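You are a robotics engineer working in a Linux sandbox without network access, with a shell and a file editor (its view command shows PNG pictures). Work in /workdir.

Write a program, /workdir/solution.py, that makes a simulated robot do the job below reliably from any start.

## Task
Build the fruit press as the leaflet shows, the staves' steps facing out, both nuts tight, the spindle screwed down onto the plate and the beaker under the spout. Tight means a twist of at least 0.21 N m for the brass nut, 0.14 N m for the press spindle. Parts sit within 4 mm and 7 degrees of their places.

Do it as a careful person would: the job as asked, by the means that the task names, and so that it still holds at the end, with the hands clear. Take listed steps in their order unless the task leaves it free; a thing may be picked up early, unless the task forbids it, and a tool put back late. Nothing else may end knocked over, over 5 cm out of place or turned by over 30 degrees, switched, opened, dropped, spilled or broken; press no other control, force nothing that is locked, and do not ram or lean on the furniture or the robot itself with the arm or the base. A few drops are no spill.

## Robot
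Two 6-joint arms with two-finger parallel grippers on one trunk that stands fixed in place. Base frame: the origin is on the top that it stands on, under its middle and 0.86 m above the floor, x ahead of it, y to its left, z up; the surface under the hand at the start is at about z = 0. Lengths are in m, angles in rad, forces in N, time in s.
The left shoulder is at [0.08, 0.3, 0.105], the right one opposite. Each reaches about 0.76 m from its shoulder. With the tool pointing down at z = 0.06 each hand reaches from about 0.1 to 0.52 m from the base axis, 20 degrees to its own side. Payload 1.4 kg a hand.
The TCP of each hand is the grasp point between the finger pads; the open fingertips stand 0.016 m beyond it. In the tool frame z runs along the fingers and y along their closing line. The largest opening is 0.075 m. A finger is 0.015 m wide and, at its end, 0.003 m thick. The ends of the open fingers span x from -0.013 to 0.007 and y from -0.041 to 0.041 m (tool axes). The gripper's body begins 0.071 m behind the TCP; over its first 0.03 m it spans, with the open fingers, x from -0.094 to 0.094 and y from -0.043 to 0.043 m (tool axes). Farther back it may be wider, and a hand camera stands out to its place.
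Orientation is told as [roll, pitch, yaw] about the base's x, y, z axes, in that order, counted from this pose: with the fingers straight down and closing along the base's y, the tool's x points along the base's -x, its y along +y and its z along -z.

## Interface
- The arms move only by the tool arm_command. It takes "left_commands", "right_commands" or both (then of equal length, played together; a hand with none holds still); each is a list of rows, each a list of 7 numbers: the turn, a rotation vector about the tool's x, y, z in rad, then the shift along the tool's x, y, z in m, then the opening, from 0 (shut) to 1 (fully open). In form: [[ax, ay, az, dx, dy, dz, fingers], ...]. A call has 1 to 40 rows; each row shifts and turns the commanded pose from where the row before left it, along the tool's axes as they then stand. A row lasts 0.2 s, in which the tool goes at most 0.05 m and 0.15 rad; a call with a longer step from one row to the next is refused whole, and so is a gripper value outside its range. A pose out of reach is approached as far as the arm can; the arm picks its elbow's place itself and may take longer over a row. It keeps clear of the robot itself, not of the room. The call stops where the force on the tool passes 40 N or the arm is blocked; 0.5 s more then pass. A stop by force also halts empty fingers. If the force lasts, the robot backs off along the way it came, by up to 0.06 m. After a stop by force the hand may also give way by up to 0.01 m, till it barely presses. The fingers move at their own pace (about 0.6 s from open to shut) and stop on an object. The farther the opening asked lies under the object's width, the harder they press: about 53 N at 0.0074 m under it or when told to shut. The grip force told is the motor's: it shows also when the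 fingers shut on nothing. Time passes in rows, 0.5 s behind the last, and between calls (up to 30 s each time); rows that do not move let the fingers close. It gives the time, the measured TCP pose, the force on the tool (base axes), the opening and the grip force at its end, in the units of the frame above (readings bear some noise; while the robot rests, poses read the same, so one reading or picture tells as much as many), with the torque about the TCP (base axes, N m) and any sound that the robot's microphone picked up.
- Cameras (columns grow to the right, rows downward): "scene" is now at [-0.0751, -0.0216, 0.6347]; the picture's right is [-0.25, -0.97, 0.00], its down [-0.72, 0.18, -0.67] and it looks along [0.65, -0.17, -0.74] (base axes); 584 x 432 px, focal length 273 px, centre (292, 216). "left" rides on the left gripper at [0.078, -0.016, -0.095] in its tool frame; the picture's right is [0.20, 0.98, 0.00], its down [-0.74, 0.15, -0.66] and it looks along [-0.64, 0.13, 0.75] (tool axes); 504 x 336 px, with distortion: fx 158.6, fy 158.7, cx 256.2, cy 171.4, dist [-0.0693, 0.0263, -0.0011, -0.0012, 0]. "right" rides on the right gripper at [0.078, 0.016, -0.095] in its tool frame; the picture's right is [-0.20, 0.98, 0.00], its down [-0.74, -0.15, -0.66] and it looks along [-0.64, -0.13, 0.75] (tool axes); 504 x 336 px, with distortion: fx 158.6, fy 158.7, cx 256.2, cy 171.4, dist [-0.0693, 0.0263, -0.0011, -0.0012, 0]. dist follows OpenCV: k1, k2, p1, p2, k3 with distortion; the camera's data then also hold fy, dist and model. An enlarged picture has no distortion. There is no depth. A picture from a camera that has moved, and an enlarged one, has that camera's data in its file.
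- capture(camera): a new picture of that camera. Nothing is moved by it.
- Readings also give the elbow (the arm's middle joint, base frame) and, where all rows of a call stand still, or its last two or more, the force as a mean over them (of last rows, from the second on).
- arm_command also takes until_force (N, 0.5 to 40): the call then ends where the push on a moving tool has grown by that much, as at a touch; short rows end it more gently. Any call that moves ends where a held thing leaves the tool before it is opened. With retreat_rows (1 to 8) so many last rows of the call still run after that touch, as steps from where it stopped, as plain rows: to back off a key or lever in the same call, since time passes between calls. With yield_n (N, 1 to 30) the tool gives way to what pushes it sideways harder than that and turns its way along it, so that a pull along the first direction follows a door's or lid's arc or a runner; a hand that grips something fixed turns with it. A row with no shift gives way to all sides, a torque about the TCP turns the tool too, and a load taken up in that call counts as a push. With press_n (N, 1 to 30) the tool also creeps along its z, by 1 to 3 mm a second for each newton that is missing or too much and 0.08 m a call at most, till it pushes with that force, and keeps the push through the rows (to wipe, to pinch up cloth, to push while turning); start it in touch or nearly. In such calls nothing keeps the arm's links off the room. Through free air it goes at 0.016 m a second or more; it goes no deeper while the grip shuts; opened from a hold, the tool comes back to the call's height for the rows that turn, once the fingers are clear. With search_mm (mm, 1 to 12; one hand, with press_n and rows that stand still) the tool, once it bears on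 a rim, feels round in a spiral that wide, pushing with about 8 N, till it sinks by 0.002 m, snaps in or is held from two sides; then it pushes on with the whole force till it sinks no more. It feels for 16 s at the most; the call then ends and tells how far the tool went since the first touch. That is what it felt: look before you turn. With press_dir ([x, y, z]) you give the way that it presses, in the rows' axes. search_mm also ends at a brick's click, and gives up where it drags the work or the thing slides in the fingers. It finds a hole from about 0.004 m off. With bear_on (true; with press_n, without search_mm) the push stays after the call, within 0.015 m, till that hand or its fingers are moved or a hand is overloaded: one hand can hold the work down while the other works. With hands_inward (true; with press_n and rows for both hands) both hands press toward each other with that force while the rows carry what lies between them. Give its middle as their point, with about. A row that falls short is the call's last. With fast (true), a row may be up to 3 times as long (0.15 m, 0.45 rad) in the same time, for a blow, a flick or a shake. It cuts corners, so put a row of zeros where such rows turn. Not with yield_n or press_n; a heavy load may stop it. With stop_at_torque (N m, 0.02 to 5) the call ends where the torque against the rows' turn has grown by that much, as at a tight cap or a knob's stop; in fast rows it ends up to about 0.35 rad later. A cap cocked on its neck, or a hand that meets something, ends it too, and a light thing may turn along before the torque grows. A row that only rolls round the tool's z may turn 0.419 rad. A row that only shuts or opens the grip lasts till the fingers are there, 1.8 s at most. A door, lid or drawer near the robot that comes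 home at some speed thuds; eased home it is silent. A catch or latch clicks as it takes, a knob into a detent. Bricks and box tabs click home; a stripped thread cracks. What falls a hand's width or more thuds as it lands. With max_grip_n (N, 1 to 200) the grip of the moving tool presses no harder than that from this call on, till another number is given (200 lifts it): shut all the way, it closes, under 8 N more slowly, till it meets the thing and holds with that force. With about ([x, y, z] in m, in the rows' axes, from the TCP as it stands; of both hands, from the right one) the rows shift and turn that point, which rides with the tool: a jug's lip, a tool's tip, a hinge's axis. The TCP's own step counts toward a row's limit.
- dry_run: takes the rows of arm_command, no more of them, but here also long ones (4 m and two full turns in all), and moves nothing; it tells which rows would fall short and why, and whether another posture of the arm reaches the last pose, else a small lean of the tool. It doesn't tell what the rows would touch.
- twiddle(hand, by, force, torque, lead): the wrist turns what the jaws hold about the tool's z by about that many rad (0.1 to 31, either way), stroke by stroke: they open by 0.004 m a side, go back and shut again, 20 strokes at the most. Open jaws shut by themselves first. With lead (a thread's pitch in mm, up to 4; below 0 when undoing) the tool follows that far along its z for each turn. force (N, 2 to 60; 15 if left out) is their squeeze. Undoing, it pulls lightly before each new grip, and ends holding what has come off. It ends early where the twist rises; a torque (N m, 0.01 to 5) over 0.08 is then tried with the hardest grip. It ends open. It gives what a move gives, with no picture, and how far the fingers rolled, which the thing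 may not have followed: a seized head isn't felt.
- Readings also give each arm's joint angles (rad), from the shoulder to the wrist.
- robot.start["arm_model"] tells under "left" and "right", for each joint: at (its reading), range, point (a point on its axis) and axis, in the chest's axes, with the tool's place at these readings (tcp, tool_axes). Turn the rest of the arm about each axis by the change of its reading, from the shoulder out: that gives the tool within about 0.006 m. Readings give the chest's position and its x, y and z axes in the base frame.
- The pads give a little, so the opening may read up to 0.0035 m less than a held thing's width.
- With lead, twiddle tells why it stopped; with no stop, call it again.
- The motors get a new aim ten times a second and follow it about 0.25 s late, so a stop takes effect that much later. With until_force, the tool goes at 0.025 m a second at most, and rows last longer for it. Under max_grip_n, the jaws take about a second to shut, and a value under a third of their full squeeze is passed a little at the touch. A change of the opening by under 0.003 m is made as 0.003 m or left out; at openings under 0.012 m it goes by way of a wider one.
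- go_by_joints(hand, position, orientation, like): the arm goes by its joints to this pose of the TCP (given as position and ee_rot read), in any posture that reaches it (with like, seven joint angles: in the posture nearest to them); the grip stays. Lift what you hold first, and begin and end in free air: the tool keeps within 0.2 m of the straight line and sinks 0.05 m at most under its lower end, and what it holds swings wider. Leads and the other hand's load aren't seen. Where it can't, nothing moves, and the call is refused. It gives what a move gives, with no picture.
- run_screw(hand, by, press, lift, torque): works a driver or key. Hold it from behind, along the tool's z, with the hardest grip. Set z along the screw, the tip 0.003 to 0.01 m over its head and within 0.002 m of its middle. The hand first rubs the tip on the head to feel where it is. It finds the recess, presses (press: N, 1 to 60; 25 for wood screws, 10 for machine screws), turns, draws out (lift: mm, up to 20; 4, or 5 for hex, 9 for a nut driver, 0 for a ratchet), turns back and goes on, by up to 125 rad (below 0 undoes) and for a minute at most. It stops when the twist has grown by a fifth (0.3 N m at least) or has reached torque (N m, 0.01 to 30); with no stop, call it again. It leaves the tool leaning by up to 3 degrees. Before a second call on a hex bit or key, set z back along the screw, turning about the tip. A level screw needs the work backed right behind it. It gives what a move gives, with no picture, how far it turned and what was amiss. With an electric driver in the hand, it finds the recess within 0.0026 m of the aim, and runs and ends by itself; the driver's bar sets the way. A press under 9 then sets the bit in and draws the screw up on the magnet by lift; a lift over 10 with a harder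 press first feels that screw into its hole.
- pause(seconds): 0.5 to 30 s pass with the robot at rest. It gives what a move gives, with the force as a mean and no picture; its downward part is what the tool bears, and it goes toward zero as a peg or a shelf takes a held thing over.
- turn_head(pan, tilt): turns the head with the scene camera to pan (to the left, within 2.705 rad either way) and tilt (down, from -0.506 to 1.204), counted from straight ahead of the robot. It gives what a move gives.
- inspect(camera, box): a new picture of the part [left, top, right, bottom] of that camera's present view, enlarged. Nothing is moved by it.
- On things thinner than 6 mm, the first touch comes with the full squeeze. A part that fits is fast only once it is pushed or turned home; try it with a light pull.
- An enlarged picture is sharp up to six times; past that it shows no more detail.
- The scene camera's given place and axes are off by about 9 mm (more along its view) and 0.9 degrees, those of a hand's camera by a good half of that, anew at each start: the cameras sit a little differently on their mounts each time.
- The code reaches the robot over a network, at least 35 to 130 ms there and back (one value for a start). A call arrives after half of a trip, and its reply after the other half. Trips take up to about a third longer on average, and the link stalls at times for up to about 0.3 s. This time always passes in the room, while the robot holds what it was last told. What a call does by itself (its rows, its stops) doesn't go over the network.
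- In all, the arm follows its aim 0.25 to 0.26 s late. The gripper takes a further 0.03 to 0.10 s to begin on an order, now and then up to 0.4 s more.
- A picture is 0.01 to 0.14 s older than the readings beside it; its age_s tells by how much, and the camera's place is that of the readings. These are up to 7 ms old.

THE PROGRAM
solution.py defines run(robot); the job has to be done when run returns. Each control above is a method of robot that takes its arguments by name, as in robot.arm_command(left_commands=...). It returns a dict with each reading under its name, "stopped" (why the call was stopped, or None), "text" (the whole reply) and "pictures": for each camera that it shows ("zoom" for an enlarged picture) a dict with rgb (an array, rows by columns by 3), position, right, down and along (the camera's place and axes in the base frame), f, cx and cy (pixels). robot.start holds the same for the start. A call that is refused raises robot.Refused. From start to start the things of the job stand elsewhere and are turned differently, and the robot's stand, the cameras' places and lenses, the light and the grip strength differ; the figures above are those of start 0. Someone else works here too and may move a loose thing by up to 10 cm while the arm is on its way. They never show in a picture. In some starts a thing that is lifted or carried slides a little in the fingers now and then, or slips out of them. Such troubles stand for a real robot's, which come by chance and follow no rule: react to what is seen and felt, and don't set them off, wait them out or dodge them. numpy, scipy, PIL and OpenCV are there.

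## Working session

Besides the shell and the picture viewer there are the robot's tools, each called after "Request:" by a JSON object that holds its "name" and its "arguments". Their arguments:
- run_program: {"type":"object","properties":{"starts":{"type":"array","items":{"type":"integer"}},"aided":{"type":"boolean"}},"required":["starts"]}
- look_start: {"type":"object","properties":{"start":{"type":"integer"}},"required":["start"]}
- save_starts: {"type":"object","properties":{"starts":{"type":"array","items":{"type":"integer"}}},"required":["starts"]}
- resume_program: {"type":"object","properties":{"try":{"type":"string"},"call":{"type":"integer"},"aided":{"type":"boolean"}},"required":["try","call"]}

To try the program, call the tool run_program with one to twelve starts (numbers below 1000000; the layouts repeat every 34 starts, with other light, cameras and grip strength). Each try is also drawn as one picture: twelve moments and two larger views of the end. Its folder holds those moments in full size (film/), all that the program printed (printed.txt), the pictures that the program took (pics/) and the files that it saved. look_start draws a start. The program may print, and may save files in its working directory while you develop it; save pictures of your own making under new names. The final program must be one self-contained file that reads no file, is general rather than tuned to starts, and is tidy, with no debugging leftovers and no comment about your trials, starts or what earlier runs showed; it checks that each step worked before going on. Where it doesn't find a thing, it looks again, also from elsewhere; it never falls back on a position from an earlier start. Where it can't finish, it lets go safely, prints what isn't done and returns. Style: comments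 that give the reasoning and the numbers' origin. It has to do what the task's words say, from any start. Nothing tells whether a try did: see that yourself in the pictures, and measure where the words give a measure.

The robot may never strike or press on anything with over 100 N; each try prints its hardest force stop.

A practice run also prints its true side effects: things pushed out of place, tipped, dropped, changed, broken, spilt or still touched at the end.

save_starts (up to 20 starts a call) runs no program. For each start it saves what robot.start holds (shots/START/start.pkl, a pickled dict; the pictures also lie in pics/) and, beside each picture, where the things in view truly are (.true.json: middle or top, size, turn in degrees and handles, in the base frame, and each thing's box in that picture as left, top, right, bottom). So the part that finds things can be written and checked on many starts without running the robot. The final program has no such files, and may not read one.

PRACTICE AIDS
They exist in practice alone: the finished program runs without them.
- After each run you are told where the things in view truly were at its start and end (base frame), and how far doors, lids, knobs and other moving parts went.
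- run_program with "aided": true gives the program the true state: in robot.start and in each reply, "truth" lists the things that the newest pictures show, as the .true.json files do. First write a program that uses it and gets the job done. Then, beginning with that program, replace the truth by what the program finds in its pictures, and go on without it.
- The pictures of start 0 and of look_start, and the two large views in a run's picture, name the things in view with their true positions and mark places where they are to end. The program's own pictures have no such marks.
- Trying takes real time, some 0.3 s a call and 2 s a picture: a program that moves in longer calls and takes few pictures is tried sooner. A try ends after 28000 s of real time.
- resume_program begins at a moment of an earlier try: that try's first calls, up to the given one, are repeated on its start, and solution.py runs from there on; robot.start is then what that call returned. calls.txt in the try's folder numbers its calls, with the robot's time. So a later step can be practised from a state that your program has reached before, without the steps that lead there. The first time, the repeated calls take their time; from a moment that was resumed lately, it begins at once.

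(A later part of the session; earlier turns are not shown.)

```bash
cd /workdir && cat src/h_eyes.py src/f_bench.py
```

```text
# ---------------------------------------------------------------- looking

def cloud(centre, radius):
    """Points spread through a cube."""
    return centre + radius * np.array(list(itertools.product((-1, 0, 1), repeat=3)))


class Eyes(Motion):
    def __init__(self, robot):
        super().__init__(robot)
        self.lost, self.seats = [], {}

    def picture(self, name, box):
        picture = self.robot.inspect(camera=name, box=[int(v) for v in box])["pictures"]["zoom"]
        if name in self.arms:
            arm = self.arms[name]
            arm.moved_to(inverse(name, camera_pose(picture) @ inv(arm.mount)))
        return View(picture, self.cameras[name])

    def box_around(self, name, points, things, framed=True):
        """The part of a camera's picture that holds the points; None where it sees few of them."""
        lens, camera = self.robot.start["pictures"][name], self.cameras[name].pose
        size = np.array(lens["rgb"].shape[1::-1])
        points = np.r_[points, (points + points.mean(0)) / 2]
        local = apply(inv(camera), points)
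        flat = local[:, :2] / np.maximum(local[:, 2:], 0.001)
        k1, k2 = lens.get("dist", (0, 0))[:2]
        r2 = (flat ** 2).sum(1, keepdims=True)
        uv = flat * (1 + k1 * r2 + k2 * r2 ** 2) * lens["f"] + [lens["cx"], lens["cy"]]
        seen = (r2[:, 0] < 3.5) & ((uv > 0) & (uv < size)).all(1) & self.in_sight(points, [camera[:3, 3]], things)[0]
        if seen.mean() < 0.2:
            return None
        low, high = uv[r2[:, 0] < 5].min(0).clip(0, size), uv[r2[:, 0] < 5].max(0).clip(0, size)
        half = size / 2 * np.clip(((high - low + 6) / size).max(), 1 / 6, 1)
        middle = np.clip((low + high) / 2, half, size - half)
        return np.rint(np.r_[middle - half, middle + half] if framed else np.r_[low, high])

    def views_of(self, points, things, names=None):
        boxes = {name: self.box_around(name, points, things) for name in names or self.cameras}
        return [self.picture(name, box) for name, box in boxes.items() if box is not None]

    def unsettle(self, thing, times):
        """Allow for a thing's having been pushed a little, or having slid between the fingers."""
        if isinstance(thing.parent, Arm):
            pinch = thing.parent.pose @ PINCH
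            thing.loosen(times * spread((0.6, 2.5, 0.6), (1.5, 0.3, 1.5)), pinch[:3, :3], pinch[:3, 3])
        else:
            thing.loosen(times * (level(1, 3) if thing in self.fixed else spread((1, 1, 2), (2.5, 2.5, 1))))

    def trace(self, views, thing):
        """Lay a thing's outline roughly onto the views, farther afield if need be; gives how well it fits."""
        before, best = self.belief.saved(), (-1.0, None)
        for times in (0, 1, 3):
            self.unsettle(thing, times)
            for arm in self.arms.values():
                arm.strain(min(3 * times, 4))
            # What is hidden from all the views is taken to be where it should.
            support = self.belief.fit(views, [thing], 0.05).get(thing, (1, 0))[0] - 0.05 * np.sqrt(times)
            if support > best[0] and (times < 3 or self.has_room(thing)):
                best = support, self.belief.saved()
            self.belief.restore(before)
            if best[0] > WELL_SEEN:
                break
        self.belief.restore(best[1])
        return best[0]

    def confirm(self, views, wanted, others=()):
        """Fit the things to the views. Gives those of the wanted that are not where they should be;
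        if there are any, nothing is learnt."""
        before = self.belief.saved()
        missing = [thing for thing in wanted if self.trace(views, thing) < SEEN]
        if missing:
            self.belief.restore(before)
        else:
            self.belief.fit(views, [*wanted, *others])
        return missing

    def watch(self, wanted, points, names=None):
        """Look closely at the points, to place the wanted things and their neighbours exactly."""
        middle = points.mean(0)
        others = [thing for thing in self.belief.frames if isinstance(thing, Thing) and thing.found
                  and thing not in wanted and thing.roughness < 2
                  and norm(thing.corners().mean(0) - middle) < thing.shape.radius() + 0.05]
        missing = self.confirm(self.views_of(points, wanted, names), wanted, others)
        if missing:
            wider = np.concatenate([points] + [thing.corners() for thing in missing])
            missing = self.confirm(self.views_of(middle + 1.3 * (wider - middle), wanted), wanted, others)
        if missing:
            self.lost += missing
            raise Trouble("the %s is not where it should be" % missing[0].name)

    def lookouts(self, arm, point, near, far, margin, slant=1.0):
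        """Clear postures in which the hand's camera sees the point beyond its fingertips."""
        rng, count = self.belief.rng, 2500
        heading, roll = rng.uniform(-np.pi, np.pi, (2, count))
        eyes = (shift(*point) @ rot_z(heading) @ rot_y(rng.uniform(0.1, slant, count)) @ FINGERS_DOWN @ rot_z(roll)
                @ pose(place=-UP * rng.uniform(near, far, (count, 1))) @ rot_y(rng.uniform(0.2, 0.35, count)))
        postures = arm.posture_for(eyes @ shift(*-arm.mount[:3, 3]))
        postures = postures[(freedom(postures) > 0.12) & (postures[:, 1] > PARK[1]) & (abs(postures[:, 0]) < 1.4)][:80]
        if not len(postures):
            return postures
        return postures[self.room(arm, postures, arm.width, self.obstacles(arm), margin, True) >= margin]

    def attend(self, arm, point, near=0.15, slant=1.45, other=None):
        """Bring an idle hand's camera to where it sees the point from another side than the other
        camera does, which is the head's unless given. False where there is no room for that."""
        postures = self.lookouts(arm, point, near, near + 0.12, 0.04, slant)
        if len(postures):
            eyes = (arm.frames_at(postures)[6] @ arm.mount)[:, :3, 3]
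            around = [thing for thing in self.parts if norm(thing.corners().mean(0) - point) < 0.01]
            seen = self.in_sight(cloud(point, 0.015), eyes, [arm, *arm.fingers.values(), *around]).mean(1)
            across = norm(np.cross(unit(eyes - point), unit((other or self.head).pose[:3, 3] - point)), axis=1)
            effort = norm(eyes - point, axis=1) * (3 + norm(postures - arm.posture, axis=1))
            self.travel(arm, postures[(seen ** 2 * (across + 0.1) / np.sqrt(effort)).argmax()], 0.03)
        return len(postures) > 0

    def survey(self):
        """Raise both arms out of the head's view and find the stand, the mats and the larger parts."""
        for arm in self.arms.values():
            raised = np.array([arm.posture[0], -0.2, 1.7, 1.2, np.pi / 2, 0])
            self.send(arm, self.paced(arm, [arm.posture, raised, PARK]))
        for pan, tilt in ((0.0, 0.95), (0.15, 0.85), (-0.15, 1.05)):
            self.take_in(self.robot.turn_head(pan=pan, tilt=tilt))
            picture = self.robot.capture(camera="scene")["pictures"]["scene"]
            told = camera_pose(picture)
            self.head.put(None, told, spread(1.2, (8, 8, 14)), told[:3, :3])
            if self.find_stand(View(picture, self.head)):
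                break
        else:
            raise Trouble("the stand is not to be seen")
        views = self.sweep("scene", self.work_area())
        self.find_mats(views)
        for part in (self.sieve, self.plate, self.beaker):
            self.search(part, views, self.work_area())

    def work_area(self):
        return apply(self.stand.pose, cloud((-0.06, 0, 0.04), np.array([0.23, 0.44, 0.04])))

    def sweep(self, name, points):
        """Overlapping pictures, enlarged four times, that cover the points."""
        box = self.box_around(name, points, self.belief.frames, False)
        if box is None:
            return []
        size = np.array(self.robot.start["pictures"][name]["rgb"].shape[1::-1])
        tile = size // 4
        counts = np.ceil((box[2:] - box[:2] - tile).clip(0) / (tile - 28)).astype(int) + 1
        places = [(np.arange(n) - (n - 1) / 2) for n in counts]
        corners = (box[:2] + box[2:] - tile) / 2 + np.array(list(itertools.product(*places))) * (tile - 28)
        return [self.picture(name, np.r_[corner, corner + tile]) for corner in corners.clip(0, size - tile)]

    def calibrate(self, arm):
        """Learn the errors of the arm and its camera by looking at the stand from unlike postures."""
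        ring = apply(self.stand.pose, cloud((0, 0, RING_TOP * MM), np.array([0.08, 0.08, 0.03])))
        nearby = [part for part in self.parts if part.found and part.roughness == 1
                  and (inv(self.stand.pose) @ part.pose)[1, 3] * SIDE[arm.hand] > 0]
        visited, good = [PARK], 0
        for _ in range(12):
            margin = 0.035 if good > 1 else 0.07
            postures = self.lookouts(arm, ring.mean(0), 0.2, 0.36, margin)
            novelty = cdist(postures * [2, 2, 2, 1.5, 1.5, 0.8], np.array(visited) * [2, 2, 2, 1.5, 1.5, 0.8])
            visited.append(postures[(novelty.min(1) - 0.35 * novelty[:, -1]).argmax()])
            arm.opening = (0.02, 0.05)[good % 2]
            self.travel(arm, visited[-1], margin)
            if not self.confirm(self.views_of(cloud(ring.mean(0), 0.09) if good < 2 else ring, self.belief.frames,
                                              [arm.hand]), [self.stand]):
                good += 1
                if good < 6:
                    things, points = nearby, np.concatenate([part.corners() for part in nearby])
                else:
                    things, points = list(arm.fingers.values()), cloud(arm.pose[:3, 3], 0.03)
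                self.confirm(self.views_of(points, things, [arm.hand]), [], things)
                if good == 7:
                    return
        raise Trouble("the %s hand's camera does not make out the stand" % arm.hand)

    def review(self, wanted, hints=()):
        """See that what is loose still lies where it did, and find again what does not."""
        known = [thing for thing in [self.stand, *self.parts]
                 if thing.found and thing not in self.seats and not isinstance(thing.parent, Arm)]
        views = self.views_of(np.concatenate([thing.corners() for thing in known]), self.belief.frames, ["scene"])
        before = self.belief.saved()
        support = self.belief.fit(views, known)
        self.belief.restore(before)
        missing = [] if any(thing.found for thing in wanted) else wanted[:1]
        for thing in known:
            if thing in self.lost or support.get(thing, (1, 0))[0] < SEEN:
                views = self.views_of(cloud(thing.corners().mean(0), thing.shape.radius()), [thing], ["scene"])
                if self.confirm(views, [thing]) if views else thing in self.lost:
                    missing.append(thing)
        self.lost = []
        if missing:
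            self.find(missing, hints)
        if not any(thing.found for thing in wanted):
            raise Trouble("the %s is nowhere to be seen" % wanted[0].name)

    def nearest_arm(self, point):
        return min((arm for arm in self.arms.values() if not arm.held), key=lambda arm: norm(shoulder(arm.hand) - point))

    def find(self, things, hints=()):
        """Look for the things with the head's camera and then, place by place, with the hands' cameras."""
        for arm in self.arms.values():
            self.park(arm)
        if self.stand in things and not self.find_stand(
                View(self.robot.capture(camera="scene")["pictures"]["scene"], self.head)):
            raise Trouble("the stand is not to be seen")
        last = {thing: (thing if thing.pose[:3, 3].any() else self.mats[thing is not self.beaker]).corners().mean(0)
                for thing in things if thing in self.parts}
        for thing in last:
            thing.found = False
        holder = [self.mats[1].pose @ shift(HOLDER[0] * MM, HOLDER[1] * MM, MAT_TOP * MM) @ rot_z(a * DEG)
                  for a in (0, 20, 40)]
        hints = {thing: [*hints, *holder * (thing is self.spindle)] for thing in last}
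        stops = list(apply(self.mats[0].pose, np.mgrid[-0.21:0.04:3j, -0.72:0.18:8j, 0.02:1].reshape(3, -1).T))
        area, name = self.work_area(), "scene"
        while stops and not all(thing.found for thing in last):
            views = self.sweep(name, area)
            for thing in [t for t in last if not t.found and views and self.search(t, views, area, hints[t]) > SEEN]:
                thing.found = self.examine(thing, hints[thing])
            missing = [place for thing, place in last.items() if not thing.found]
            if missing:
                stop = stops.pop(cdist(stops, missing).min(1).argmin())
                arm = self.nearest_arm(stop)
                self.park(self.other(arm))
                self.attend(arm, stop, 0.2, 0.6)
                area, name = cloud(stop, np.array([0.09, 0.09, 0.01])), arm.hand

    def examine(self, thing, hints):
        """Make sure of a find, and of the way it lies, by looking at it closely from two sides."""
        point, radius = thing.corners().mean(0), thing.shape.radius()
        arm = self.nearest_arm(point)
        self.park(self.other(arm))
        self.attend(arm, point, 0.14 + radius, 0.6)
        views = self.views_of(cloud(point, radius), [thing], ["scene", arm.hand])
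        if not views or self.search(thing, views, cloud(point, 0.025), hints) < (SEEN if thing.name in SIGNS else 0.45):
            return False
        self.attend(arm, point, 0.14 + radius, 1.0, arm.camera)
        return not self.confirm(self.views_of(thing.corners(), [thing], [arm.hand]), [thing])


# ---------------------------------------------------------------- finding the things

# The ways in which a part can rest: which of its directions points down, and after how many
# degrees about the upright it looks the same again (0: always). The spindle leans on knob and tip.
UPRIGHT = (0, 0, -1)
RESTS = {"stave": [(UPRIGHT, 360), ((1, 0, 0), 360), ((-1, 0, 0), 360), ((0, 1, 0), 360), ((0, -1, 0), 360)],
         "hoop": [(UPRIGHT, 180)],
         "sieve": [(UPRIGHT, 0), ((1, 0, 0), 360)],
         "plate": [(UPRIGHT, 0), ((0.67, 0, 0.74), 360)],
         "beam": [(UPRIGHT, 180), ((1, 0, 0), 360)],
         "nut": [(UPRIGHT, 0), ((1, 0, 0), 360)],
         "spindle": [((*polar(0.968, roll), -0.25), 360) for roll in (0, 30)] + [((0, 0, 1), 60)],
         "beaker": [(UPRIGHT, 0), ((1, 0, 0), 360)]}
# An outline that lies on its thing has an edge under 0.5 to 0.9 of its length, a misplaced one under 0.3.
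SEEN, WELL_SEEN = 0.35, 0.58
# Clutter is easily taken for the outlines of these two, so they have to show a further sign.
SIGNS = {"nut": View.brass, "spindle": View.thread}
LEANS = np.array([(0, 0)] + [polar(np.tan(a * DEG), d) for a in (4, 8, 12, 16, 21, 27) for d in range(0, 360, 20)])


def level(turn_degrees, shift_mm):
    """The spread of a thing that stands flat on something known."""
    return spread((0, 0, turn_degrees), (shift_mm, shift_mm, 0))


def resting(down):
    """The turn that makes this direction of a part point down."""
    down = unit(np.array(down, float))
    return pose(turn(unit(np.cross(down, -UP) + [1e-9, 0, 0]) * np.arccos(-down[2])))


def sign(thing, view, poses):
    return SIGNS[thing.name](view, poses) if thing.name in SIGNS else np.ones(len(poses))


class Bench:
    """The things on the bench and the cameras that see them."""

    def __init__(self, robot):
        self.robot, self.belief = robot, Belief()
        belief = self.belief
        self.arms = {hand: Arm(belief, hand, robot.start) for hand in SIDE}
        self.head = Frame(belief, None, camera_pose(robot.start["pictures"]["scene"]), np.zeros(6))
        self.cameras = {"scene": self.head, **{hand: arm.camera for hand, arm in self.arms.items()}}
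        self.stand = Thing(belief, "stand", stand_shape())
        self.mats = [Thing(belief, "mat", mat_shape(side), 1, 2.5) for side in SIDE]
        stave, nut = stave_shape(), nut_shape()
        self.staves = [Thing(belief, "stave", stave) for _ in range(10)]
        self.hoop = Thing(belief, "hoop", hoop_shape(), 2)
        self.sieve = Thing(belief, "sieve", sieve_shape(), ROUND)
        self.plate = Thing(belief, "plate", plate_shape(), ROUND)
        self.beam = Thing(belief, "beam", beam_shape(), 2)
        self.nuts = [Thing(belief, "nut", nut, ROUND, 1.3) for _ in range(2)]
        self.spindle = Thing(belief, "spindle", spindle_shape(), 6, 1.5)
        self.beaker = Thing(belief, "beaker", beaker_shape(), ROUND)
        self.parts = [*self.staves, self.hoop, self.sieve, self.plate, self.beam, self.beaker, self.spindle, *self.nuts]
        self.fixed = [self.stand, *self.mats]
        self.surroundings, self.trunk = surroundings_shape(), trunk_shape()

    def heights(self, without):
        """A map of the highest solid over each square of 2 mm, from x = 0 and y = -0.8 m on."""
        top = np.zeros((800, 400), np.float32)
        layers = [(apply(thing.pose, solid.corners), solid) for thing in self.fixed + self.parts
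                  if thing.found and thing is not without and not isinstance(thing.parent, Arm)
                  for solid in thing.shape.solids]
        for corners, solid in sorted(layers, key=lambda layer: layer[0][:, 2].max()):
            outline = cv2.convexHull(np.rint((corners[:, :2] + [0, 0.8]) / (2 * MM)).astype(np.int32))
            cv2.drawContours(top, [outline], 0, float(corners[:, 2].max()), 2 if solid.bore > 0.02 else -1)
        return lambda p: top[np.rint(p[..., 1] / (2 * MM) + 400).astype(int).clip(0, 799),
                             np.rint(p[..., 0] / (2 * MM)).astype(int).clip(0, 399)]

    @staticmethod
    def settled(thing, poses, height_at):
        """The poses let down onto what is under them, leaning so that their middle lies lowest."""
        middle = thing.shape.middle()
        low = thing.shape.edges[thing.shape.edges[:, 6] == 0, :3] - middle
        low = low[np.argsort(low @ poses[0, 2, :3], kind="stable")[:len(low) // 4]]
        low = low[::1 + len(low) // 30] @ np.swapaxes(poses[:, :3, :3], 1, 2)
        centres = poses[:, :3, :] @ np.r_[middle, 1]
        ground = height_at(low + centres[:, None])
        needed = ((ground - low[..., 2])[..., None] - low[..., :2] @ LEANS.T).max(1)
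        lean = LEANS[(needed + 0.002 * norm(LEANS, axis=1)).argmin(1)] * (np.ptp(ground, axis=1) > MM)[:, None]
        centres[:, 2] = needed.min(1)
        return pose(turn(np.c_[lean[:, 1], -lean[:, 0], 0 * lean[:, 0]]) @ poses[:, :3, :3], centres) @ shift(*-middle)

    def in_sight(self, points, eyes, ignored):
        """For each eye, which of the points no solid hides."""
        seen = np.ones((len(eyes), len(points)), bool)
        for shape, T in [solid for frame in self.belief.frames if frame not in ignored for solid in frame.solids()]:
            local = apply(inv(T), points)
            seen &= [~shape.hides(local, eye) for eye in apply(inv(T), eyes)]
        return seen

    def open_to(self, view, thing, places):
        """The places that nothing hides. Where other brass or the mash shows, a nut could not be told."""
        eye = view.camera.pose[:3, 3]
        for part, height, radius in [(self.beam, BUSH_HEIGHT, 22), (self.sieve, MASH_HEIGHT, 48),
                                     *((nut, 8, 16) for nut in self.nuts)]:
            if thing in self.nuts and part.found:
                decoy = Balls(np.r_[apply(part.pose, UP * height * MM), radius * MM][None])
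                places = places[~decoy.hides(2 * places - eye, eye)]
        return places[self.in_sight(places, [eye], [part for part in self.parts if part.parent is thing])[0]]

    def candidates(self, thing, views, rests, area, step, height_at, yaws=None):
        """The poses in the area at which the views show most of the thing's outline."""
        middle, radius, low, high = thing.shape.middle(), thing.shape.radius(), area.min(0), area.max(0)
        grid = np.mgrid[low[0]:high[0]:step, low[1]:high[1]:step, 0:1].reshape(3, -1).T
        grid[:, 2] = height_at(grid)
        scored = []
        for down, period in rests:
            lying = resting(down) @ shift(*-middle)
            places = grid - UP * min(apply(lying, solid.corners)[:, 2].min() for solid in thing.shape.solids)
            count = int(period * DEG * radius / (1.5 * step)) + 1
            for view in views:
                back = inv(view.camera.pose)
                here = self.open_to(view, thing, places[view.holds(apply(back, places))])
                for yaw in (np.arange(count) * period * DEG / count if yaws is None else yaws) if len(here) else ():
                    turned = rot_z(yaw) @ lying
                    poses = pose(back[:3, :3] @ turned[:3, :3], apply(back, here + turned[:3, 3]))
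                    poses = poses[sign(thing, view, poses) > 0.35]
                    if len(poses):
                        central = pose(poses[0, :3, :3], poses[:, :3, 3].mean(0))
                        outline = Outline(view, thing.shape, central, [(thing.shape, central)], 0, whole=True)
                        poses = poses[np.argsort(-outline.scores(poses, 0.7 * step, 17))[:len(poses) // 12 + 20]]
                        score = outline.scores(poses, 0.7 * step) * sign(thing, view, poses)
                        scored += [(score[i], view.camera.pose @ poses[i]) for i in np.argsort(-score)[:40]]
        best = []
        for _, T in sorted(scored, key=lambda pair: -pair[0])[:600]:
            if len(best) < 8 and all(abs(apply(T, thing.shape.corners()) - apply(B, thing.shape.corners())).max()
                                     > 0.6 * radius for B in best):
                best.append(T)
        return best

    def best_fit(self, thing, views, guesses, faith=1.0):
        """Keep the guess, a pose with its spread, that fits best; gives how well."""
        before, best = self.belief.saved(), (0.0, self.belief.saved())
        for T, sigma in guesses:
            thing.put(None, T, np.zeros(6))
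            thing.loosen(sigma, pivot=apply(T, thing.shape.middle()))
            support, length = self.belief.fit(views, [thing], faith).get(thing, (0, 0))
            signs = max(sign(thing, view, (inv(view.camera.pose) @ thing.pose)[None])[0] for view in views)
            score = support * length / (length + 5) * min(2 * signs, 1)
            if score > best[0] and self.has_room(thing):
                best = score, self.belief.saved()
            self.belief.restore(before)
        thing.found = best[0] > SEEN
        self.belief.restore(best[1] if thing.found else before)
        return best[0]

    def has_room(self, thing):
        """False where it would lie inside another thing, or is that thing itself."""
        points = apply(thing.pose, thing.shape.edges[:, :3] * 0.9 + 0.1 * thing.shape.middle())
        others = [(other.shape, other.pose) for other in self.fixed + self.parts if other.found and other is not thing]
        if self.mats[0].found:
            others += [(self.surroundings, self.mats[0].pose), (self.trunk, np.eye(4))]
        gaps = clearance(np.c_[points, 0 * points[:, 0]][:, None], others, MM)
        return np.mean(gaps < -0.4 * MM) < 0.4 and np.mean(gaps < -2.5 * MM) < 0.1 and not any(
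            other.found and other is not thing and norm(other.corners().mean(0) - points.mean(0)) < 0.013
            for other in self.parts if other.name == thing.name)

    def search(self, thing, views, area, hints=()):
        """Find a part that rests anywhere among the points of the area, or sticks near one of the hinted poses."""
        thing.found = False
        height_at, rng = self.heights(thing), self.belief.rng
        step, middle = np.clip(thing.shape.radius() / 10, 3 * MM, 5 * MM), thing.shape.middle()
        guesses = []
        for T in self.candidates(thing, views, RESTS[thing.name], area, step, height_at):
            T = T @ shift(*middle)
            view = max(views, key=lambda v: -norm(v.pixels((inv(v.camera.pose) @ T)[:3, 3]) - v.size / 2))
            back = inv(view.camera.pose)
            for sigma, slack in ((spread((0, 0, 6), 5), 2 * MM), (spread((0, 0, 2), 1.5), MM)):
                level = nudged(T, rng.normal(size=(250, 6)) * sigma)
                poses = back @ self.settled(thing, level @ shift(*-middle), height_at)
                score = Outline(view, thing.shape, poses[0], [(thing.shape, poses[0])], 0, whole=True).scores(poses, slack)
                T = level[score.argmax()]
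            rest = view.camera.pose @ poses[score.argmax()]
            flat = abs(rest[2, :3] - T[2, :3]).max() < 0.01 and thing is not self.spindle
            guesses.append((score.max(), rest, spread((2, 2, 4), (3, 3, 1)) if flat else spread(6, 3)))
        guesses.sort(key=lambda guess: -guess[0])
        return self.best_fit(thing, views, [guess[1:] for guess in guesses[:4] if guess[0] > 0.7 * guesses[0][0]]
                             + [(T, spread((3, 3, 8), (2, 2, 5))) for T in hints])

    def find_stand(self, view):
        self.stand.found = False
        guesses = self.candidates(self.stand, [view], [(UPRIGHT, 0)], np.array([(0.2, -0.35), (0.6, 0.35)]), 7 * MM,
                                  lambda p: 0, np.arange(-40, 41, 5) * DEG)
        return self.best_fit(self.stand, [view], [(T, level(4, 30)) for T in guesses[:3]], 0.005) > SEEN

    def find_mats(self, views):
        """The mats lie side by side with the stand between them; the staves stand between rails."""
        stand, (left, right), fit = self.stand, self.mats, self.belief.fit
        fit(views, [stand], 0.02)
        left.put(stand, shift(0.05, 0.272), spread((0, 0, 2), (25, 6, 0)), stand.pose[:3, :3])
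        left.hand_to(None)
        for i, stave in enumerate(self.staves):
            stave.put(left, shift((i // 5 - 0.5) * 0.067, (2 - i % 5) * 0.052, MAT_TOP * MM), level(1, 0.6))
        for faith in (0.001, 0.02):
            fit(views, [left, *self.staves], faith)
        right.put(left, shift(0, -0.544), level(0.3, 6))
        self.beam.put(right, shift(0.0335, 0, 0.022), level(0.5, 1))
        self.hoop.put(left, shift(-0.1465, 0.04, 0.02), level(2, 1.5))
        for faith in (0.001, 0.02):
            fit(views, [right, self.beam], faith)
        fit(views, [self.hoop], 0.02)
        return fit(views, [thing for thing in self.fixed + self.parts if thing.found])
```

```bash
cd /workdir && cat src/e_world.py
```

```text
# ---------------------------------------------------------------- what is known, and how surely

ROUND = 24  # a round thing is planned for in steps of 15 degrees


def spread(turn_degrees, shift_mm):
    """Standard deviations of a nudge; each of the two is one number or three."""
    return np.r_[np.broadcast_to(turn_degrees, 3) * DEG, np.broadcast_to(shift_mm, 3) * MM]


def carried(J, lever):
    """The Jacobian of a nudge, moved to a point that rides along at that lever."""
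    return np.r_[J[:3], J[3:] + np.cross(J[:3].T, lever).T]


def both(R):
    return np.kron(np.eye(2), R)


class Belief:
    """A Kalman filter over the errors of the arms and cameras and over the poses of the things."""

    def __init__(self):
        self.frames = []
        self.P = np.zeros((0, 0))
        self.rng = np.random.default_rng(0)

    def add(self, frame, sigma):
        frame.where = slice(len(self.P), len(self.P) + len(sigma))
        self.frames.append(frame)
        self.P = np.pad(self.P, (0, len(sigma)))
        self.P[frame.where, frame.where] = np.diag(np.square(sigma))

    def move(self, step):
        for frame in self.frames:
            frame.move(step[frame.where])

    def saved(self):
        return self.P.copy(), [(frame.value, frame.parent) for frame in self.frames]

    def restore(self, saved):
        self.P = saved[0].copy()
        for frame, state in zip(self.frames, saved[1]):
            frame.value, frame.parent = state

    def tell(self, A, miss, sigma):
        """Take in that A times the state is off by miss, give or take sigma."""
        gain = self.P @ A.T @ inv(A @ self.P @ A.T + np.diag(np.square(sigma)))
        self.move(gain @ miss)
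        self.P -= gain @ A @ self.P

    def sights(self, views, things, apart=2.2):
        """Outline, Jacobian and thing for each thing that a view shows enough of."""
        solids = [solid for frame in self.frames for solid in frame.solids()]
        middles = np.array([apply(T, shape.middle()) for shape, T in solids])
        radii = np.array([shape.radius() for shape, _ in solids])
        sights = []
        for view in views:
            back = inv(view.camera.pose)
            for thing in things:
                middle, radius = apply(back @ thing.pose, thing.shape.middle()), thing.shape.radius()
                if middle[2] > 2 * radius and not view.holds(middle, -2 * radius * view.f / middle[2]):
                    continue
                between = Balls(np.c_[apply(back, middles), radii + radius]).crossed(middle[None], np.zeros(3))[0]
                blockers = [(solids[i][0], back @ solids[i][1]) for i in np.flatnonzero(between)]
                outline = Outline(view, thing.shape, back @ thing.pose, blockers, apart)
                if outline.weight.sum() > 3:
                    sights.append((outline, thing.jacobian_from(view.camera), thing))
        return sights

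    def doubt(self, outline, A):
        """How far, in m, the outline may be off across its edges."""
        J = outline.jacobian(outline.pose)
        return np.sqrt(((J @ (A @ self.P @ A.T)) * J).sum(1).mean()) / outline.zoom

    def hunt(self, sights):
        """Try thousands of likely states, ever closer round the best; gives the step to that one."""
        A = max(sights, key=lambda s: s[0].weight.sum() * self.doubt(s[0], s[1]))[1]
        root = np.linalg.cholesky(A @ self.P @ A.T + 1e-14 * np.eye(6))
        steps = self.P @ A.T @ inv(root).T
        weights = np.sqrt([outline.weight.sum() for outline, _, _ in sights])
        weights /= weights.sum()
        slack = 0.8 * weights @ [self.doubt(outline, A) for outline, A, _ in sights]
        tries = self.rng.normal(size=(1500, 6)) * self.rng.uniform(0.3, 1.6, (1500, 1))
        for width in (0.4, 0.28, 0.18, 0.1, 0.06, 0.0):
            score = -0.003 * (tries ** 2).sum(1)
            for (outline, A, _), weight in zip(sights, weights):
                poses = nudged(outline.pose, tries @ (A @ steps).T)
                score += weight * outline.scores(poses, max(slack, 0.5 * MM), int(160 * weight) + 5)
            best = tries[np.argsort(-score)[:30]]
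            tries = np.r_[best, np.repeat(best, 20, 0) + width * self.rng.normal(size=(600, 6))]
            slack *= 0.62
        return steps @ best[:5].mean(0) if best[:5].std(0).max() < 0.5 else steps @ best[0]

    def fit(self, views, things, faith=1.0):
        """Lay the things' outlines onto the views' edges. Gives, for each thing that shows, the
        share of its outline that has an edge under it and the length of that outline.
        With a faith under 1 the result is only a first guess, and most of the doubt stays."""
        sights = self.sights(views, things)
        if not sights:
            return {}
        doubt = np.average([self.doubt(o, A) for o, A, _ in sights], weights=[o.weight.sum() for o, _, _ in sights])
        total = np.zeros(len(self.P))
        if doubt > 0.8 * MM:
            total = self.hunt(self.sights(views, things, 0))
            self.move(total)
        for _ in range(4):
            sights = self.sights(views, things) if total.any() else sights
            step, after, support = self.refine(sights, total, faith)
            self.move(step)
            total += step
            if all(abs(o.jacobian(o.pose) @ (A @ step)).mean() < o.blur() for o, A, _ in sights):
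                break
        self.P = (after + after.T) / 2
        return {thing: (found / length, length) for thing, (found, length) in support.items()}

    def refine(self, sights, so_far, faith):
        """Robust least squares, ever stricter about which edges count."""
        used = np.flatnonzero(sum(abs(A).sum(0) for _, A, _ in sights))
        cross, step = self.P[:, used], np.zeros(len(self.P))
        for outline, _, _ in sights:
            outline.measure(int(8 * outline.blur() + 1))
        for scale in (3.5, 3.0, 2.4, 1.8, 1.4, 1.1, 1.0):
            H, pull, support = np.zeros((len(used),) * 2), np.zeros(len(used)), {}
            for outline, A, thing in sights:
                T = nudged(outline.pose, A @ step)
                miss, trust = outline.misses(T, scale * outline.blur())
                w = trust * outline.weight
                support[thing] = support.get(thing, 0) + np.array([w.sum(), outline.weight.sum()])
                # Neighbouring points share their errors, so a whole outline counts as a few dozen.
                w = w / (1 + w.sum() / 30) / (0.5 * scale * outline.blur() * thing.roughness) ** 2
                J = outline.jacobian(T)
                H += A[:, used].T @ (J.T @ (J * w[:, None])) @ A[:, used]
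                pull += A[:, used].T @ (J.T @ (w * miss))
            pull += H @ (so_far + step)[used]
            step = cross @ np.linalg.solve(np.eye(len(H)) + H @ cross[used], pull) - so_far
        return step, self.P - cross @ np.linalg.solve(np.eye(len(H)) / faith + H @ cross[used], H @ cross.T), support


class Frame:
    """An uncertain pose in the axes of a parent, which is another frame or, if None, the base."""

    def __init__(self, belief, parent, local, sigma):
        self.belief, self.parent, self.value = belief, parent, local
        belief.add(self, sigma)

    @property
    def pose(self):
        return self.parent.pose @ self.value if self.parent else self.value

    def move(self, step):
        self.value = nudged(self.value, step)

    def solids(self):
        return []

    def jacobian(self):
        if not self.parent:
            J, axes = np.zeros((6, len(self.belief.P))), np.eye(3)
        else:
            axes = self.parent.pose[:3, :3]
            J = carried(self.parent.jacobian(), axes @ self.value[:3, 3])
        J[:, self.where] = both(axes)
        return J

    def jacobian_from(self, other):
        """How this frame is nudged, as seen from the other, when the state changes."""
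        if not other:
            return self.jacobian()
        T = other.pose
        return both(T[:3, :3].T) @ (self.jacobian() - carried(other.jacobian(), self.pose[:3, 3] - T[:3, 3]))

    def loosen(self, sigma, axes=np.eye(3), pivot=None):
        """It may have moved by so much about and along axes through a pivot, all in the base frame."""
        R = both(axes) if pivot is None else carried(both(axes), self.pose[:3, 3] - pivot)
        R = both(self.parent.pose[:3, :3].T) @ R if self.parent else R
        self.belief.P[self.where, self.where] += R @ np.diag(np.square(sigma)) @ R.T

    def put(self, parent, local, sigma, axes=np.eye(3)):
        self.parent, self.value = parent, local
        self.belief.P[self.where] = self.belief.P[:, self.where] = 0
        self.loosen(sigma, axes)

    def hand_to(self, parent):
        """From now on it rides with that parent."""
        F = np.eye(len(self.belief.P))
        F[self.where] = self.jacobian_from(parent)
        self.belief.P = F @ self.belief.P @ F.T
        self.parent, self.value = parent, inv(parent.pose) @ self.pose if parent else self.pose


class Thing(Frame):
    """A thing that looks the same in so many turns about its upright; roughness is that of its model."""

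    def __init__(self, belief, name, shape, turns=1, roughness=1.0):
        super().__init__(belief, None, np.eye(4), np.zeros(6))
        self.name, self.shape, self.roughness = name, shape, roughness
        self.round, self.alike = turns == ROUND, rot_z(np.arange(turns) * 2 * np.pi / turns)
        self.found = False
        self.down = -UP

    def move(self, step):
        spin = self.value[:3, 2] * (self.value[:3, 2] @ step[:3]) * self.round
        super().move(step - np.r_[spin, 0, 0, 0])

    def put(self, parent, local, sigma, axes=np.eye(3)):
        super().put(parent, local, sigma, axes)
        self.found = True

    def solids(self):
        return [(self.shape, self.pose)] if self.found else []

    def corners(self):
        return apply(self.pose, self.shape.corners())


# A joint truly stands at its reading plus an offset, a sag for each N m of weight on it, its
# backlash (taken up by the weight, or else by the last move) and some play that changes as it moves.
# The arm's foot may be tilted. The sizes come from fitting this model to pictures of the stand.
OFFSET = np.array([1.2, 1.0, 1.4, 1.8, 1.8, 1.8]) * DEG
SAG, SAG_SPREAD = np.array([0, 0.04, 0.03, 0.33, 0.65, 0]) * DEG, np.array([0, 0.02, 0.03, 0.12, 0.25, 0]) * DEG
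LOADED_SLACK, TRAILING_SLACK = np.array([[0, 0.15, 0.15, 0.15, 0.07, 0], [0.15, 0.02, 0.02, 0.02, 0.04, 0.04]]) * DEG
PLAY = np.array([0.08, 0.06, 0.06, 0.09, 0.12, 0.15]) * DEG
FOOT, FOOT_SPREAD = spread((0, -1, 0), 0), spread((0.4, 0.6, 0), 3)
# The parts' masses in kg and the motors' stiffness in N m a rad, both from how far a laden arm droops.
MASSES = {"sieve": 0.28, "beam": 0.38, "hoop": 0.15, "spindle": 0.1}
STIFFNESS = np.array([160.0, 160.0, 160.0, 10.0, 10.0, 10.0])
# A moving joint trails its command by about so many rad.
FRICTION = np.array([0.005, 0.007, 0.009, 0.007, 0.008, 0.007])


class Arm(Frame):
    """The frame of a tool as it truly lies. Postures are true joint angles unless called readings."""

    def __init__(self, belief, hand, start):
        self.foot = Frame(belief, None, nudged(shift(*shoulder(hand)), FOOT), FOOT_SPREAD)
        super().__init__(belief, None, np.r_[np.zeros(6), SAG, np.zeros(6)], np.r_[OFFSET, SAG_SPREAD, PLAY])
        self.hand, self.readings, self.slack = hand, read_joints(start, hand), np.zeros(6)
        self.mount = inv(forward(hand, self.readings)) @ camera_pose(start["pictures"][hand])
        self.camera = Frame(belief, self, self.mount, spread(0.6, 4.5))
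        self.fingers = {side: Thing(belief, "finger", finger_shape(side)) for side in (1, -1)}
        self.palm, self.held = palm_shape(), None
        self.read(start)
        self.aim, self.opening = read_pose(start, hand), self.width
        self.barred = np.full((1, 6), 9.0)

    def read(self, reply):
        self.moved_to(read_joints(reply, self.hand))
        self.width = reply[self.hand + "_width"]
        for side, finger in self.fingers.items():
            finger.put(self, shift(y=side * self.width / 2), spread(0.01, (0.05, 0.3, 0.05)), self.pose[:3, :3])

    def moved_to(self, readings):
        kept = np.exp(-norm(readings - self.readings) / 0.25)
        play, P = slice(self.where.stop - 6, self.where.stop), self.belief.P
        P[play] *= kept
        P[:, play] *= kept
        P[play, play] += np.diag(PLAY ** 2) * (1 - kept ** 2)
        self.value = np.r_[self.value[:12], self.value[12:] * kept]
        self.slack = self.slack_after(readings - self.readings)
        self.readings, self.torques = readings, self.weight_on_joints(readings)

    def slack_after(self, turns):
        return np.clip(self.slack - turns, -TRAILING_SLACK, TRAILING_SLACK)

    def weight_on_joints(self, readings):
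        return gravity_torques(self.hand, readings, MASSES.get(self.held.name, 0) if self.held else 0)

    def strain(self, times):
        """A touch or a load bends the joints unseen, by so many times their play."""
        play = slice(self.where.stop - 6, self.where.stop)
        self.belief.P[play, play] += np.diag((times * PLAY) ** 2)

    def error(self, torques):
        return (self.value[:6] + self.value[6:12] * torques + self.value[12:]
                + self.slack + LOADED_SLACK * np.tanh(torques / 0.03))

    def readings_at(self, postures):
        return postures - self.error(self.weight_on_joints(postures - self.error(self.torques)))

    def aims_along(self, postures):
        """The commands under which the arm passes these postures, for all its friction and its load."""
        leads = [np.zeros(6)]
        for step in np.diff(postures, axis=0, prepend=[self.posture]):
            leads.append(np.clip(leads[-1] + step, -FRICTION, FRICTION))
        droop = (self.weight_on_joints(postures) - gravity_torques(self.hand, postures)) / STIFFNESS
        return list(forward(self.hand, self.readings_at(postures) - droop + leads[1:]))

    def posture_for(self, tools):
        return inverse(self.hand, shift(*shoulder(self.hand)) @ inv(self.foot.pose) @ tools)

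    def frames_at(self, postures):
        return links(self.hand, postures, self.foot.pose)

    @property
    def posture(self):
        return self.readings + self.error(self.torques)

    @property
    def frames(self):
        return remembered_links(self.hand, tuple(self.posture), tuple(self.foot.pose.flat))

    @property
    def pose(self):
        return self.frames[6]

    def move(self, step):
        self.value = self.value + step

    def jacobian(self):
        J = carried(self.foot.jacobian(), (self.pose - self.foot.pose)[:3, 3])
        by_joint = arm_jacobian(self.hand, self.frames)
        J[:, self.where] = np.c_[by_joint, by_joint * self.torques, by_joint]
        return J

    def solids(self):
        motor = moved_balls(self.pose, BODY_BALLS[BODY_BALLS[:, 3] > 0.03])
        return [(self.palm, self.pose), (ball_shape(np.r_[arm_balls(self.frames), motor]), np.eye(4))]


@functools.lru_cache(16)
def remembered_links(hand, q, foot):
    return links(hand, q, np.reshape(foot, (4, 4)))


def ball_shape(balls):
    shape = Shape()
    shape.solids.append(Balls(balls))
    return shape
```

```bash
cd /workdir && cat src/c_models.py; grep -n "^def \|^class \|^[A-Z_]* =" src/a_kin.py src/b_shape.py src/d_view.py | cut -c1-170
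```

```text
# ---------------------------------------------------------------- what the things look like

# All sizes are in mm and were measured by fitting these outlines to close pictures of the parts.
# A part's origin is the middle of its foot; the stand's is under the middle of its ring.
MAT_TOP, BOARD_TOP, RING_TOP, SLOT_FLOOR = 12.0, 18.0, 91.3, 75.2
SLOT_RADIUS, POST_Y, POST_TOP, STUD_TOP, BEAKER_X = 51.0, 93.1, 191.4, 219.0, -105.0
STAVE_HEIGHT, STEP_HEIGHT, MASH_HEIGHT, PLATE_HEIGHT = 80.0, 62.3, 62.7, 34.0
BEAM_HEIGHT, BUSH_HEIGHT, NUT_HEIGHT, HOLDER = 17.8, 24.0, 14.0, (-58.5, -85.0, 47.0)
NUT_PITCH, SPINDLE_PITCH = 1.25, 4.0


def bowed(x, half_width=12.0, bow=1.2):
    """The four facets of a stave's outer face."""
    return [(x + bow * t * t, half_width * t) for t in (-1, -0.5, 0, 0.5, 1)]


def slot_pose(k):
    """Slot 0 is the one over the spout."""
    return rot_z(k * 36 * DEG) @ shift(-SLOT_RADIUS * MM, 0, SLOT_FLOOR * MM)


def stand_shape():
    s = Shape()
    s.tube(63.1, 71.2, RING_TOP, seen=False)
    s.tube(76.9, 71.2, 86.2, bore=72.1, seen=False)
    for radius, z in ((63.1, RING_TOP), (76.9, 86.2), (72.1, 86.2), (76.9, 71.2)):
        s.circle(radius, z)
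    for k in range(10):
        mouth = [(x - SLOT_RADIUS, y, 0) for x, y in [(7.4, 12.1), (7.4, -12.1)] + bowed(-7.4, 12.1)]
        s.loop(list(apply(rot_z(k * 36 * DEG), mouth)[:, :2]), RING_TOP)
    s.tube(39, BOARD_TOP, 71.2, seen=False)
    s.tube(53, BOARD_TOP, BOARD_TOP + 5, seen=False)
    s.box(-95.3, -74, -8.9, 8.9, 68, 70, seen=False)
    s.box(-77.6, -70.3, -36.1, 36.1, BOARD_TOP, 24.1, seen=False)
    for k in (1, -1):
        at = (0, k * POST_Y)
        s.tube(6.9, 24, POST_TOP, at=at, seen=False)
        s.line((*at, 26), (*at, POST_TOP), 6.9)
        s.circle(6.9, POST_TOP, at)
        s.tube(3.8, POST_TOP, STUD_TOP, at=at, seen=False)
        s.line((*at, POST_TOP), (*at, STUD_TOP - 2), 3.85)
        s.tube(11, BOARD_TOP, 24, at=at, seen=False)
        s.box(-95.3, -76, k * 6.0, k * 8.9, 68, 79.7, seen=False)
        s.path([(-77, k * 6.0), (-95.3, k * 6.0), (-95.3, k * 8.9), (-77, k * 8.9)], 79.7)
        guide = [(-77.6, k * 27.8), (-115, k * 27.8), (-135, k * 31.9), (-135, k * 36.1), (-70.3, k * 36.1)]
        s.prism(guide, BOARD_TOP, 24.1, seen=False)
        s.path([(-77.6, 0)] + guide + [(-70.3, 0)], 24.1)
    s.spacing = 8
    s.slab(-170, 85, -112, 112, 0, BOARD_TOP, 3)
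    return s


def mat_shape(side):
    s = Shape(5)
    s.slab(-223.3, 66.4, -134.5, 134.5, 0, MAT_TOP, 2)
    if side == "left":
        for x in (-47.6, -24.5, 19.4, 42.5):
            s.box(x, x + 5.4, -118, 118, MAT_TOP, 24, seen=False)
            s.loop([(x, -118), (x + 5.4, -118), (x + 5.4, 118), (x, 118)], 24)
        for y in (7, 66):
            s.box(-202, -91, y, y + 7, MAT_TOP, 20, seen=False)
    else:
        x, y, top = HOLDER
        s.spacing = 2.5
        s.box(x - 16.8, x + 16.8, y - 16.8, y + 16.8, MAT_TOP, top)
        s.solids.pop()
        for a in range(45, 360, 90):
            s.prism([np.add((x, y), polar(r, a + b)) for r in (10, 23.7) for b in (0, 90)], MAT_TOP, top, seen=False)
        s.circle(6.9, top, (x, y))
        for y in (-54, 46):
            s.box(12, 54, y, y + 8, MAT_TOP, 22, seen=False)
    return s


def stave_shape():
    """Its flat inner face looks along +x, its step along -x."""
    s = Shape()
    inner, outer, step, top = [(7.4, 11.9), (7.4, -11.9)], bowed(-7.4, 11.9), bowed(-1.3, 11.9), bowed(1.8, 11.9)
    s.prism(inner + outer, 0, STEP_HEIGHT, seen=False)
    s.hull([(*c, z) for c in inner + step for z in (10, 75.4)] + [(*c, STAVE_HEIGHT) for c in inner + top])
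    s.loop(inner + top, STAVE_HEIGHT)
    s.path([step[0]] + outer + [step[-1]], STEP_HEIGHT)
    for k in (0, -1):
        s.line((*inner[k], 8), (*inner[k], STAVE_HEIGHT))
        s.line((*outer[k], 8), (*outer[k], STEP_HEIGHT))
        s.line((*step[k], STEP_HEIGHT), (*step[k], 75.4))
        s.line((*step[k], 75.4), (*top[k], STAVE_HEIGHT))
    return s


def hoop_shape():
    s = Shape()
    s.tube(57.6, 0, 14, bore=53.2)
    for k in (1, -1):
        s.box(-3.8, 3.8, k * 57, k * 74.8, 0, 14)
    return s


def sieve_shape():
    s = Shape()
    s.tube(41.6, 0, 82, bore=38.2)
    s.tube(38.7, 0, MASH_HEIGHT, seen=False)
    s.circle(38.2, MASH_HEIGHT)
    return s


def plate_shape():
    s = Shape()
    s.tube(34.6, 0, 3, seen=False)
    s.tube(37.6, 3, 10)
    s.tube(11, 10, PLATE_HEIGHT)
    return s


def beam_shape():
    s = Shape()
    s.box(-14.2, 14.2, -108, 108, 0, BEAM_HEIGHT)
    s.tube(12.1, BEAM_HEIGHT, BUSH_HEIGHT, bore=7.4)
    for k in (1, -1):
        for z in (0, BEAM_HEIGHT):
            s.circle(4.3, z, (0, k * POST_Y))
    return s


def nut_shape():
    """A fluted band over a narrower collar."""
    s = Shape(1.5)
    s.tube(14.1, 3.5, NUT_HEIGHT, bore=4)
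    s.tube(12, 0, 3.5, bore=4, seen=False)
    s.circle(12, 0)
    s.circle(4, 0)
    s.ripple = 5 * MM
    return s


def spindle_shape():
    """Its origin is its tip. The knob has six lobes and bevelled faces."""
    def rims(degrees, less=0.0):
        return [[(*polar(23.9 - bevel - less + 2.3 * np.cos(6 * a * DEG), a), z) for a in degrees]
                for z, bevel in ((74.3, 3.2), (76.3, 0), (86.4, 0), (89.4, 3.5))]

    s = Shape()
    for rim in rims(range(0, 361, 5)):
        for a, b in zip(rim, rim[1:]):
            s.line(a, b)
    for a in range(0, 360, 60):
        s.line((*polar(21.2, a), 76.3), (*polar(21.2, a), 86.4), 5)
        s.hull(sum(rims(a + np.array([-22, -9, 0, 9, 22]), 0.4), [(0, 0, 74.3), (0, 0, 89.4)]))
    s.hull(sum(rims(range(30, 360, 60), 0.4), []))
    s.hull([(*polar(radius, a), z) for a in range(0, 360, 30) for radius, z in ((9.2, 68), (12, 74.3))])
    s.circle(9.5, 68)
    s.faint, s.ripple = len(s.edges), SPINDLE_PITCH * MM
    s.tube(5.4, 4, 68, seen=False)
    s.tube(3.7, 0, 4, seen=False)
    s.line((0, 0, 4), (0, 0, 68), 5.6)
    s.circle(3.8, 0)
    return s


def beaker_shape():
    s = Shape()
    s.tube(27, 0, 44, bore=23.8)
    s.tube(26, 0, 3, seen=False)
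    return s


def surroundings_shape():
    """Room that is left to the leaflet and the other things on the bench, in the left mat's axes."""
    s = Shape()
    s.hull([(x, y, z) for x, z in ((76, 0), (232, 262), (250, 0)) for y in (-630, -192)])
    s.box(95, 700, -1200, 700, 0, 40, seen=False)
    s.box(170, 700, -200, 700, 0, 700, seen=False)
    s.box(240, 700, -1200, -200, 0, 700, seen=False)
    s.box(-230, 700, 155, 700, 0, 125, seen=False)
    s.box(-600, 700, 270, 700, 0, 60, seen=False)
    s.box(-230, 700, -1200, -712, 0, 110, seen=False)
    return s


def trunk_shape():
    """The head's pole and the arms' feet, in the base frame."""
    s = Shape()
    s.tube(45, 0, 130, seen=False)
    s.hull([(x + dx, y, z) for x, z in ((0, 0), (-80, 640)) for dx in (-25, 25) for y in (-25, 25)])
    s.box(-130, -30, -90, 90, 580, 690, seen=False)
    for k in (1, -1):
        s.box(22, 98, k * 198, k * 402, 0, 32, seen=False)
        s.tube(50, 0, 130, at=(60, k * 300), seen=False)
    return s


# A finger's sections in the tool's axes: z, x of its flared and of its straight edge,
# and y of its inner and outer face beyond half the opening.
FINGER = np.array([(16, -6.5, 5.5, 0, 2.8), (0, -19.5, 5.5, 0, 5.5), (-10, -28, 5.5, 0.3, 7.3), (-35, -55, 6, 1.5, 17.6),
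                   (-45, -75, 6.5, 2, 21.5), (-52, -95, 7, 2.5, 24), (-71, -95, 8, 3, 24)])
# The place between the pads where things are held, 6 mm from the fingertips.
PINCH = shift(z=10 * MM)


def finger_shape(side):
    s = Shape(1.0)
    for a, b in zip(FINGER, FINGER[1:]):
        s.hull([(x, side * y, z) for z, x0, x1, y0, y1 in (a, b) for x in (x0, x1) for y in (y0, y1)])
    for a, b in (((5.6, 3.1, 15), (5.5, 6.95, -8)), ((5.5, 8.85, -13), (5.5, 15.65, -30)),
                 ((5.6, 0.5, 16.35), (5.6, 1.8, 16.35)), ((-8.2, 0, 14), (-23.3, 0, -5))):
        s.line(np.multiply(a, (1, side, 1)), np.multiply(b, (1, side, 1)))
    return s


def palm_shape():
    s = Shape()
    s.box(-95, 9, -58, 58, -88, -62, seen=False)
    return s


def finger_balls():
    """Balls (x, y, z, radius) that cover the finger on the +y side; roomier away from its tip."""
    balls = []
    for z in (16, 13, 10, 7, 4, 0, -4, -8, -13, -18, -24, -30, -37, -45, -53, -62, -70):
        x0, x1, y0, y1 = (np.interp(-z, -FINGER[:, 0], column) for column in FINGER.T[1:])
        xs = np.linspace(x0, x1, int((x1 - x0) / np.interp(-z, (-16, 70), (3, 12))) + 2)
        room = np.interp(-z, (-10, 60), (0, 4))
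        balls += [(x, y1, z, room) for x in xs] + [(x, y0, z, room) for x in (*xs[:-1:2], x1)]
    return np.array(balls) * MM


FINGER_BALLS = finger_balls()
BODY_BALLS = MM * np.array([(x, y, -79, 13) for x in range(-87, 4, 15) for y in (-33, -16, 0, 16, 33)]
                           + [(-81, 0, -100, 20)] + [(-44, 0, z, 36) for z in (-110, -135, -160, -185)]
                           + [(x, 0, -120, 12) for x in range(0, 70, 14)])
# Link, place and radius of the balls that cover the rest of the arm.
ARM_BALLS = ([(1, (0, 0, z), 0.06) for z in (0.13, 0.2, 0.264)]
             + [(2, (-0.06, 0, z), 0.045) for z in (0.03, 0.08, 0.13, 0.18)]
             + [(3, (0, 0, 0), 0.055), (3, (-0.04, 0, 0.035), 0.045), (3, (-0.035, 0, WRIST), 0.042),
                (3, (-0.075, 0, WRIST), 0.043)])


def hand_balls(hand, width):
    finger = FINGER_BALLS + [0, width / 2, 0, 0]
    camera = MM * np.array([[86, -17 * SIDE[hand], -104, 23], [70, -10 * SIDE[hand], -117, 16]])
    return np.r_[finger, finger * [1, -1, 1, 1], BODY_BALLS, camera]


def arm_balls(frames):
    return np.stack([np.concatenate([frames[link][..., :3, :] @ (*place, 1),
                                     np.full(frames[0].shape[:-2] + (1,), radius)], -1)
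                     for link, place, radius in ARM_BALLS], -2)


def moved_balls(T, balls):
    """The balls for each of the poses T."""
    centres = balls[:, :3] @ np.swapaxes(T[..., :3, :3], -1, -2) + T[..., None, :3, 3]
    return np.concatenate([centres, np.broadcast_to(balls[:, 3:], centres.shape[:-1] + (1,))], -1)


def clearance(balls, obstacles, reach=0.02):
    """For each set of balls, the least gap to the bench and to obstacles, a list of (shape, pose)."""
    flat = balls.reshape(-1, 4)
    gaps = np.minimum(flat[:, 2] - flat[:, 3], reach)
    low, high = (flat[:, :3] - flat[:, 3:] - reach).T.copy(), (flat[:, :3] + flat[:, 3:] + reach).T.copy()
    for shape, T in obstacles:
        corners = apply(T, shape.corners())
        a, b = corners.min(0), corners.max(0)
        near = np.flatnonzero((low[2] < b[2]) & (low[0] < b[0]) & (high[0] > a[0]) & (low[1] < b[1]) & (high[1] > a[1]))
        if len(near):
            gaps[near] = np.minimum(gaps[near], shape.distance(apply(inv(T), flat[near, :3]), flat[near, 3], reach))
    return gaps.reshape(balls.shape[:-1]).min(-1)


src/a_kin.py:12:MM = 0.001
src/a_kin.py:13:DEG = np.pi / 180
src/a_kin.py:14:UP = np.array([0.0, 0.0, 1.0])
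src/a_kin.py:19:class Trouble(Exception):
src/a_kin.py:23:class Stopped(Trouble):
src/a_kin.py:29:def turn(vector):
src/a_kin.py:33:def turn_of(matrix):
src/a_kin.py:37:def pose(rotation=np.eye(3), place=(0, 0, 0)):
src/a_kin.py:44:def shift(x=0.0, y=0.0, z=0.0):
src/a_kin.py:48:def about(axis, angle):
src/a_kin.py:59:def rot_x(angle):
src/a_kin.py:63:def rot_y(angle):
src/a_kin.py:67:def rot_z(angle):
src/a_kin.py:71:def apply(T, points):
src/a_kin.py:75:def unit(v):
src/a_kin.py:79:def nudged(T, d):
src/a_kin.py:84:def gap(A, B):
src/a_kin.py:89:def lean_of(T):
src/a_kin.py:93:def yaw_of(T):
src/a_kin.py:97:def wrapped(angle):
src/a_kin.py:104:SIDE = {"left": 1, "right": -1}
src/a_kin.py:106:TOOL = np.array([0.044, 0.0, 0.166])
src/a_kin.py:107:JOINT_LOW = np.array([-2.583, -1.536, 0.035, -1.536, 0.035, -2.059])
src/a_kin.py:108:JOINT_HIGH = np.array([3.019, 2.059, 3.054, 1.536, 3.107, 2.059])
src/a_kin.py:109:FINGERS_DOWN = np.diag([-1.0, 1.0, -1.0, 1.0])
src/a_kin.py:111:LINK_MASSES = [(1, 1.47, (0, 0, 0.13)), (2, 0.98, (-0.054, 0, 0.12)), (3, 0.47, (0, 0, 0.055)),
src/a_kin.py:115:def shoulder(hand):
src/a_kin.py:119:def links(hand, q, foot=None):
src/a_kin.py:128:def forward(hand, q):
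src/a_kin.py:132:def inverse(hand, T):
src/a_kin.py:150:def joint_room(q):
src/a_kin.py:155:def joint_axes(hand, frames):
src/a_kin.py:160:def arm_jacobian(hand, frames):
src/a_kin.py:166:def gravity_torques(hand, q, load=0.0):
src/a_kin.py:176:def read_pose(reply, hand):
src/a_kin.py:181:def read_joints(reply, hand):
src/b_shape.py:3:class Hull:
src/b_shape.py:24:class Tube:
src/b_shape.py:48:class Balls:
src/b_shape.py:68:class Shape:
src/b_shape.py:184:def polar(radius, degrees):
src/d_view.py:3:def camera_pose(picture):
src/d_view.py:8:def sample(image, uv):
src/d_view.py:12:class View:
src/d_view.py:102:class Outline:
```

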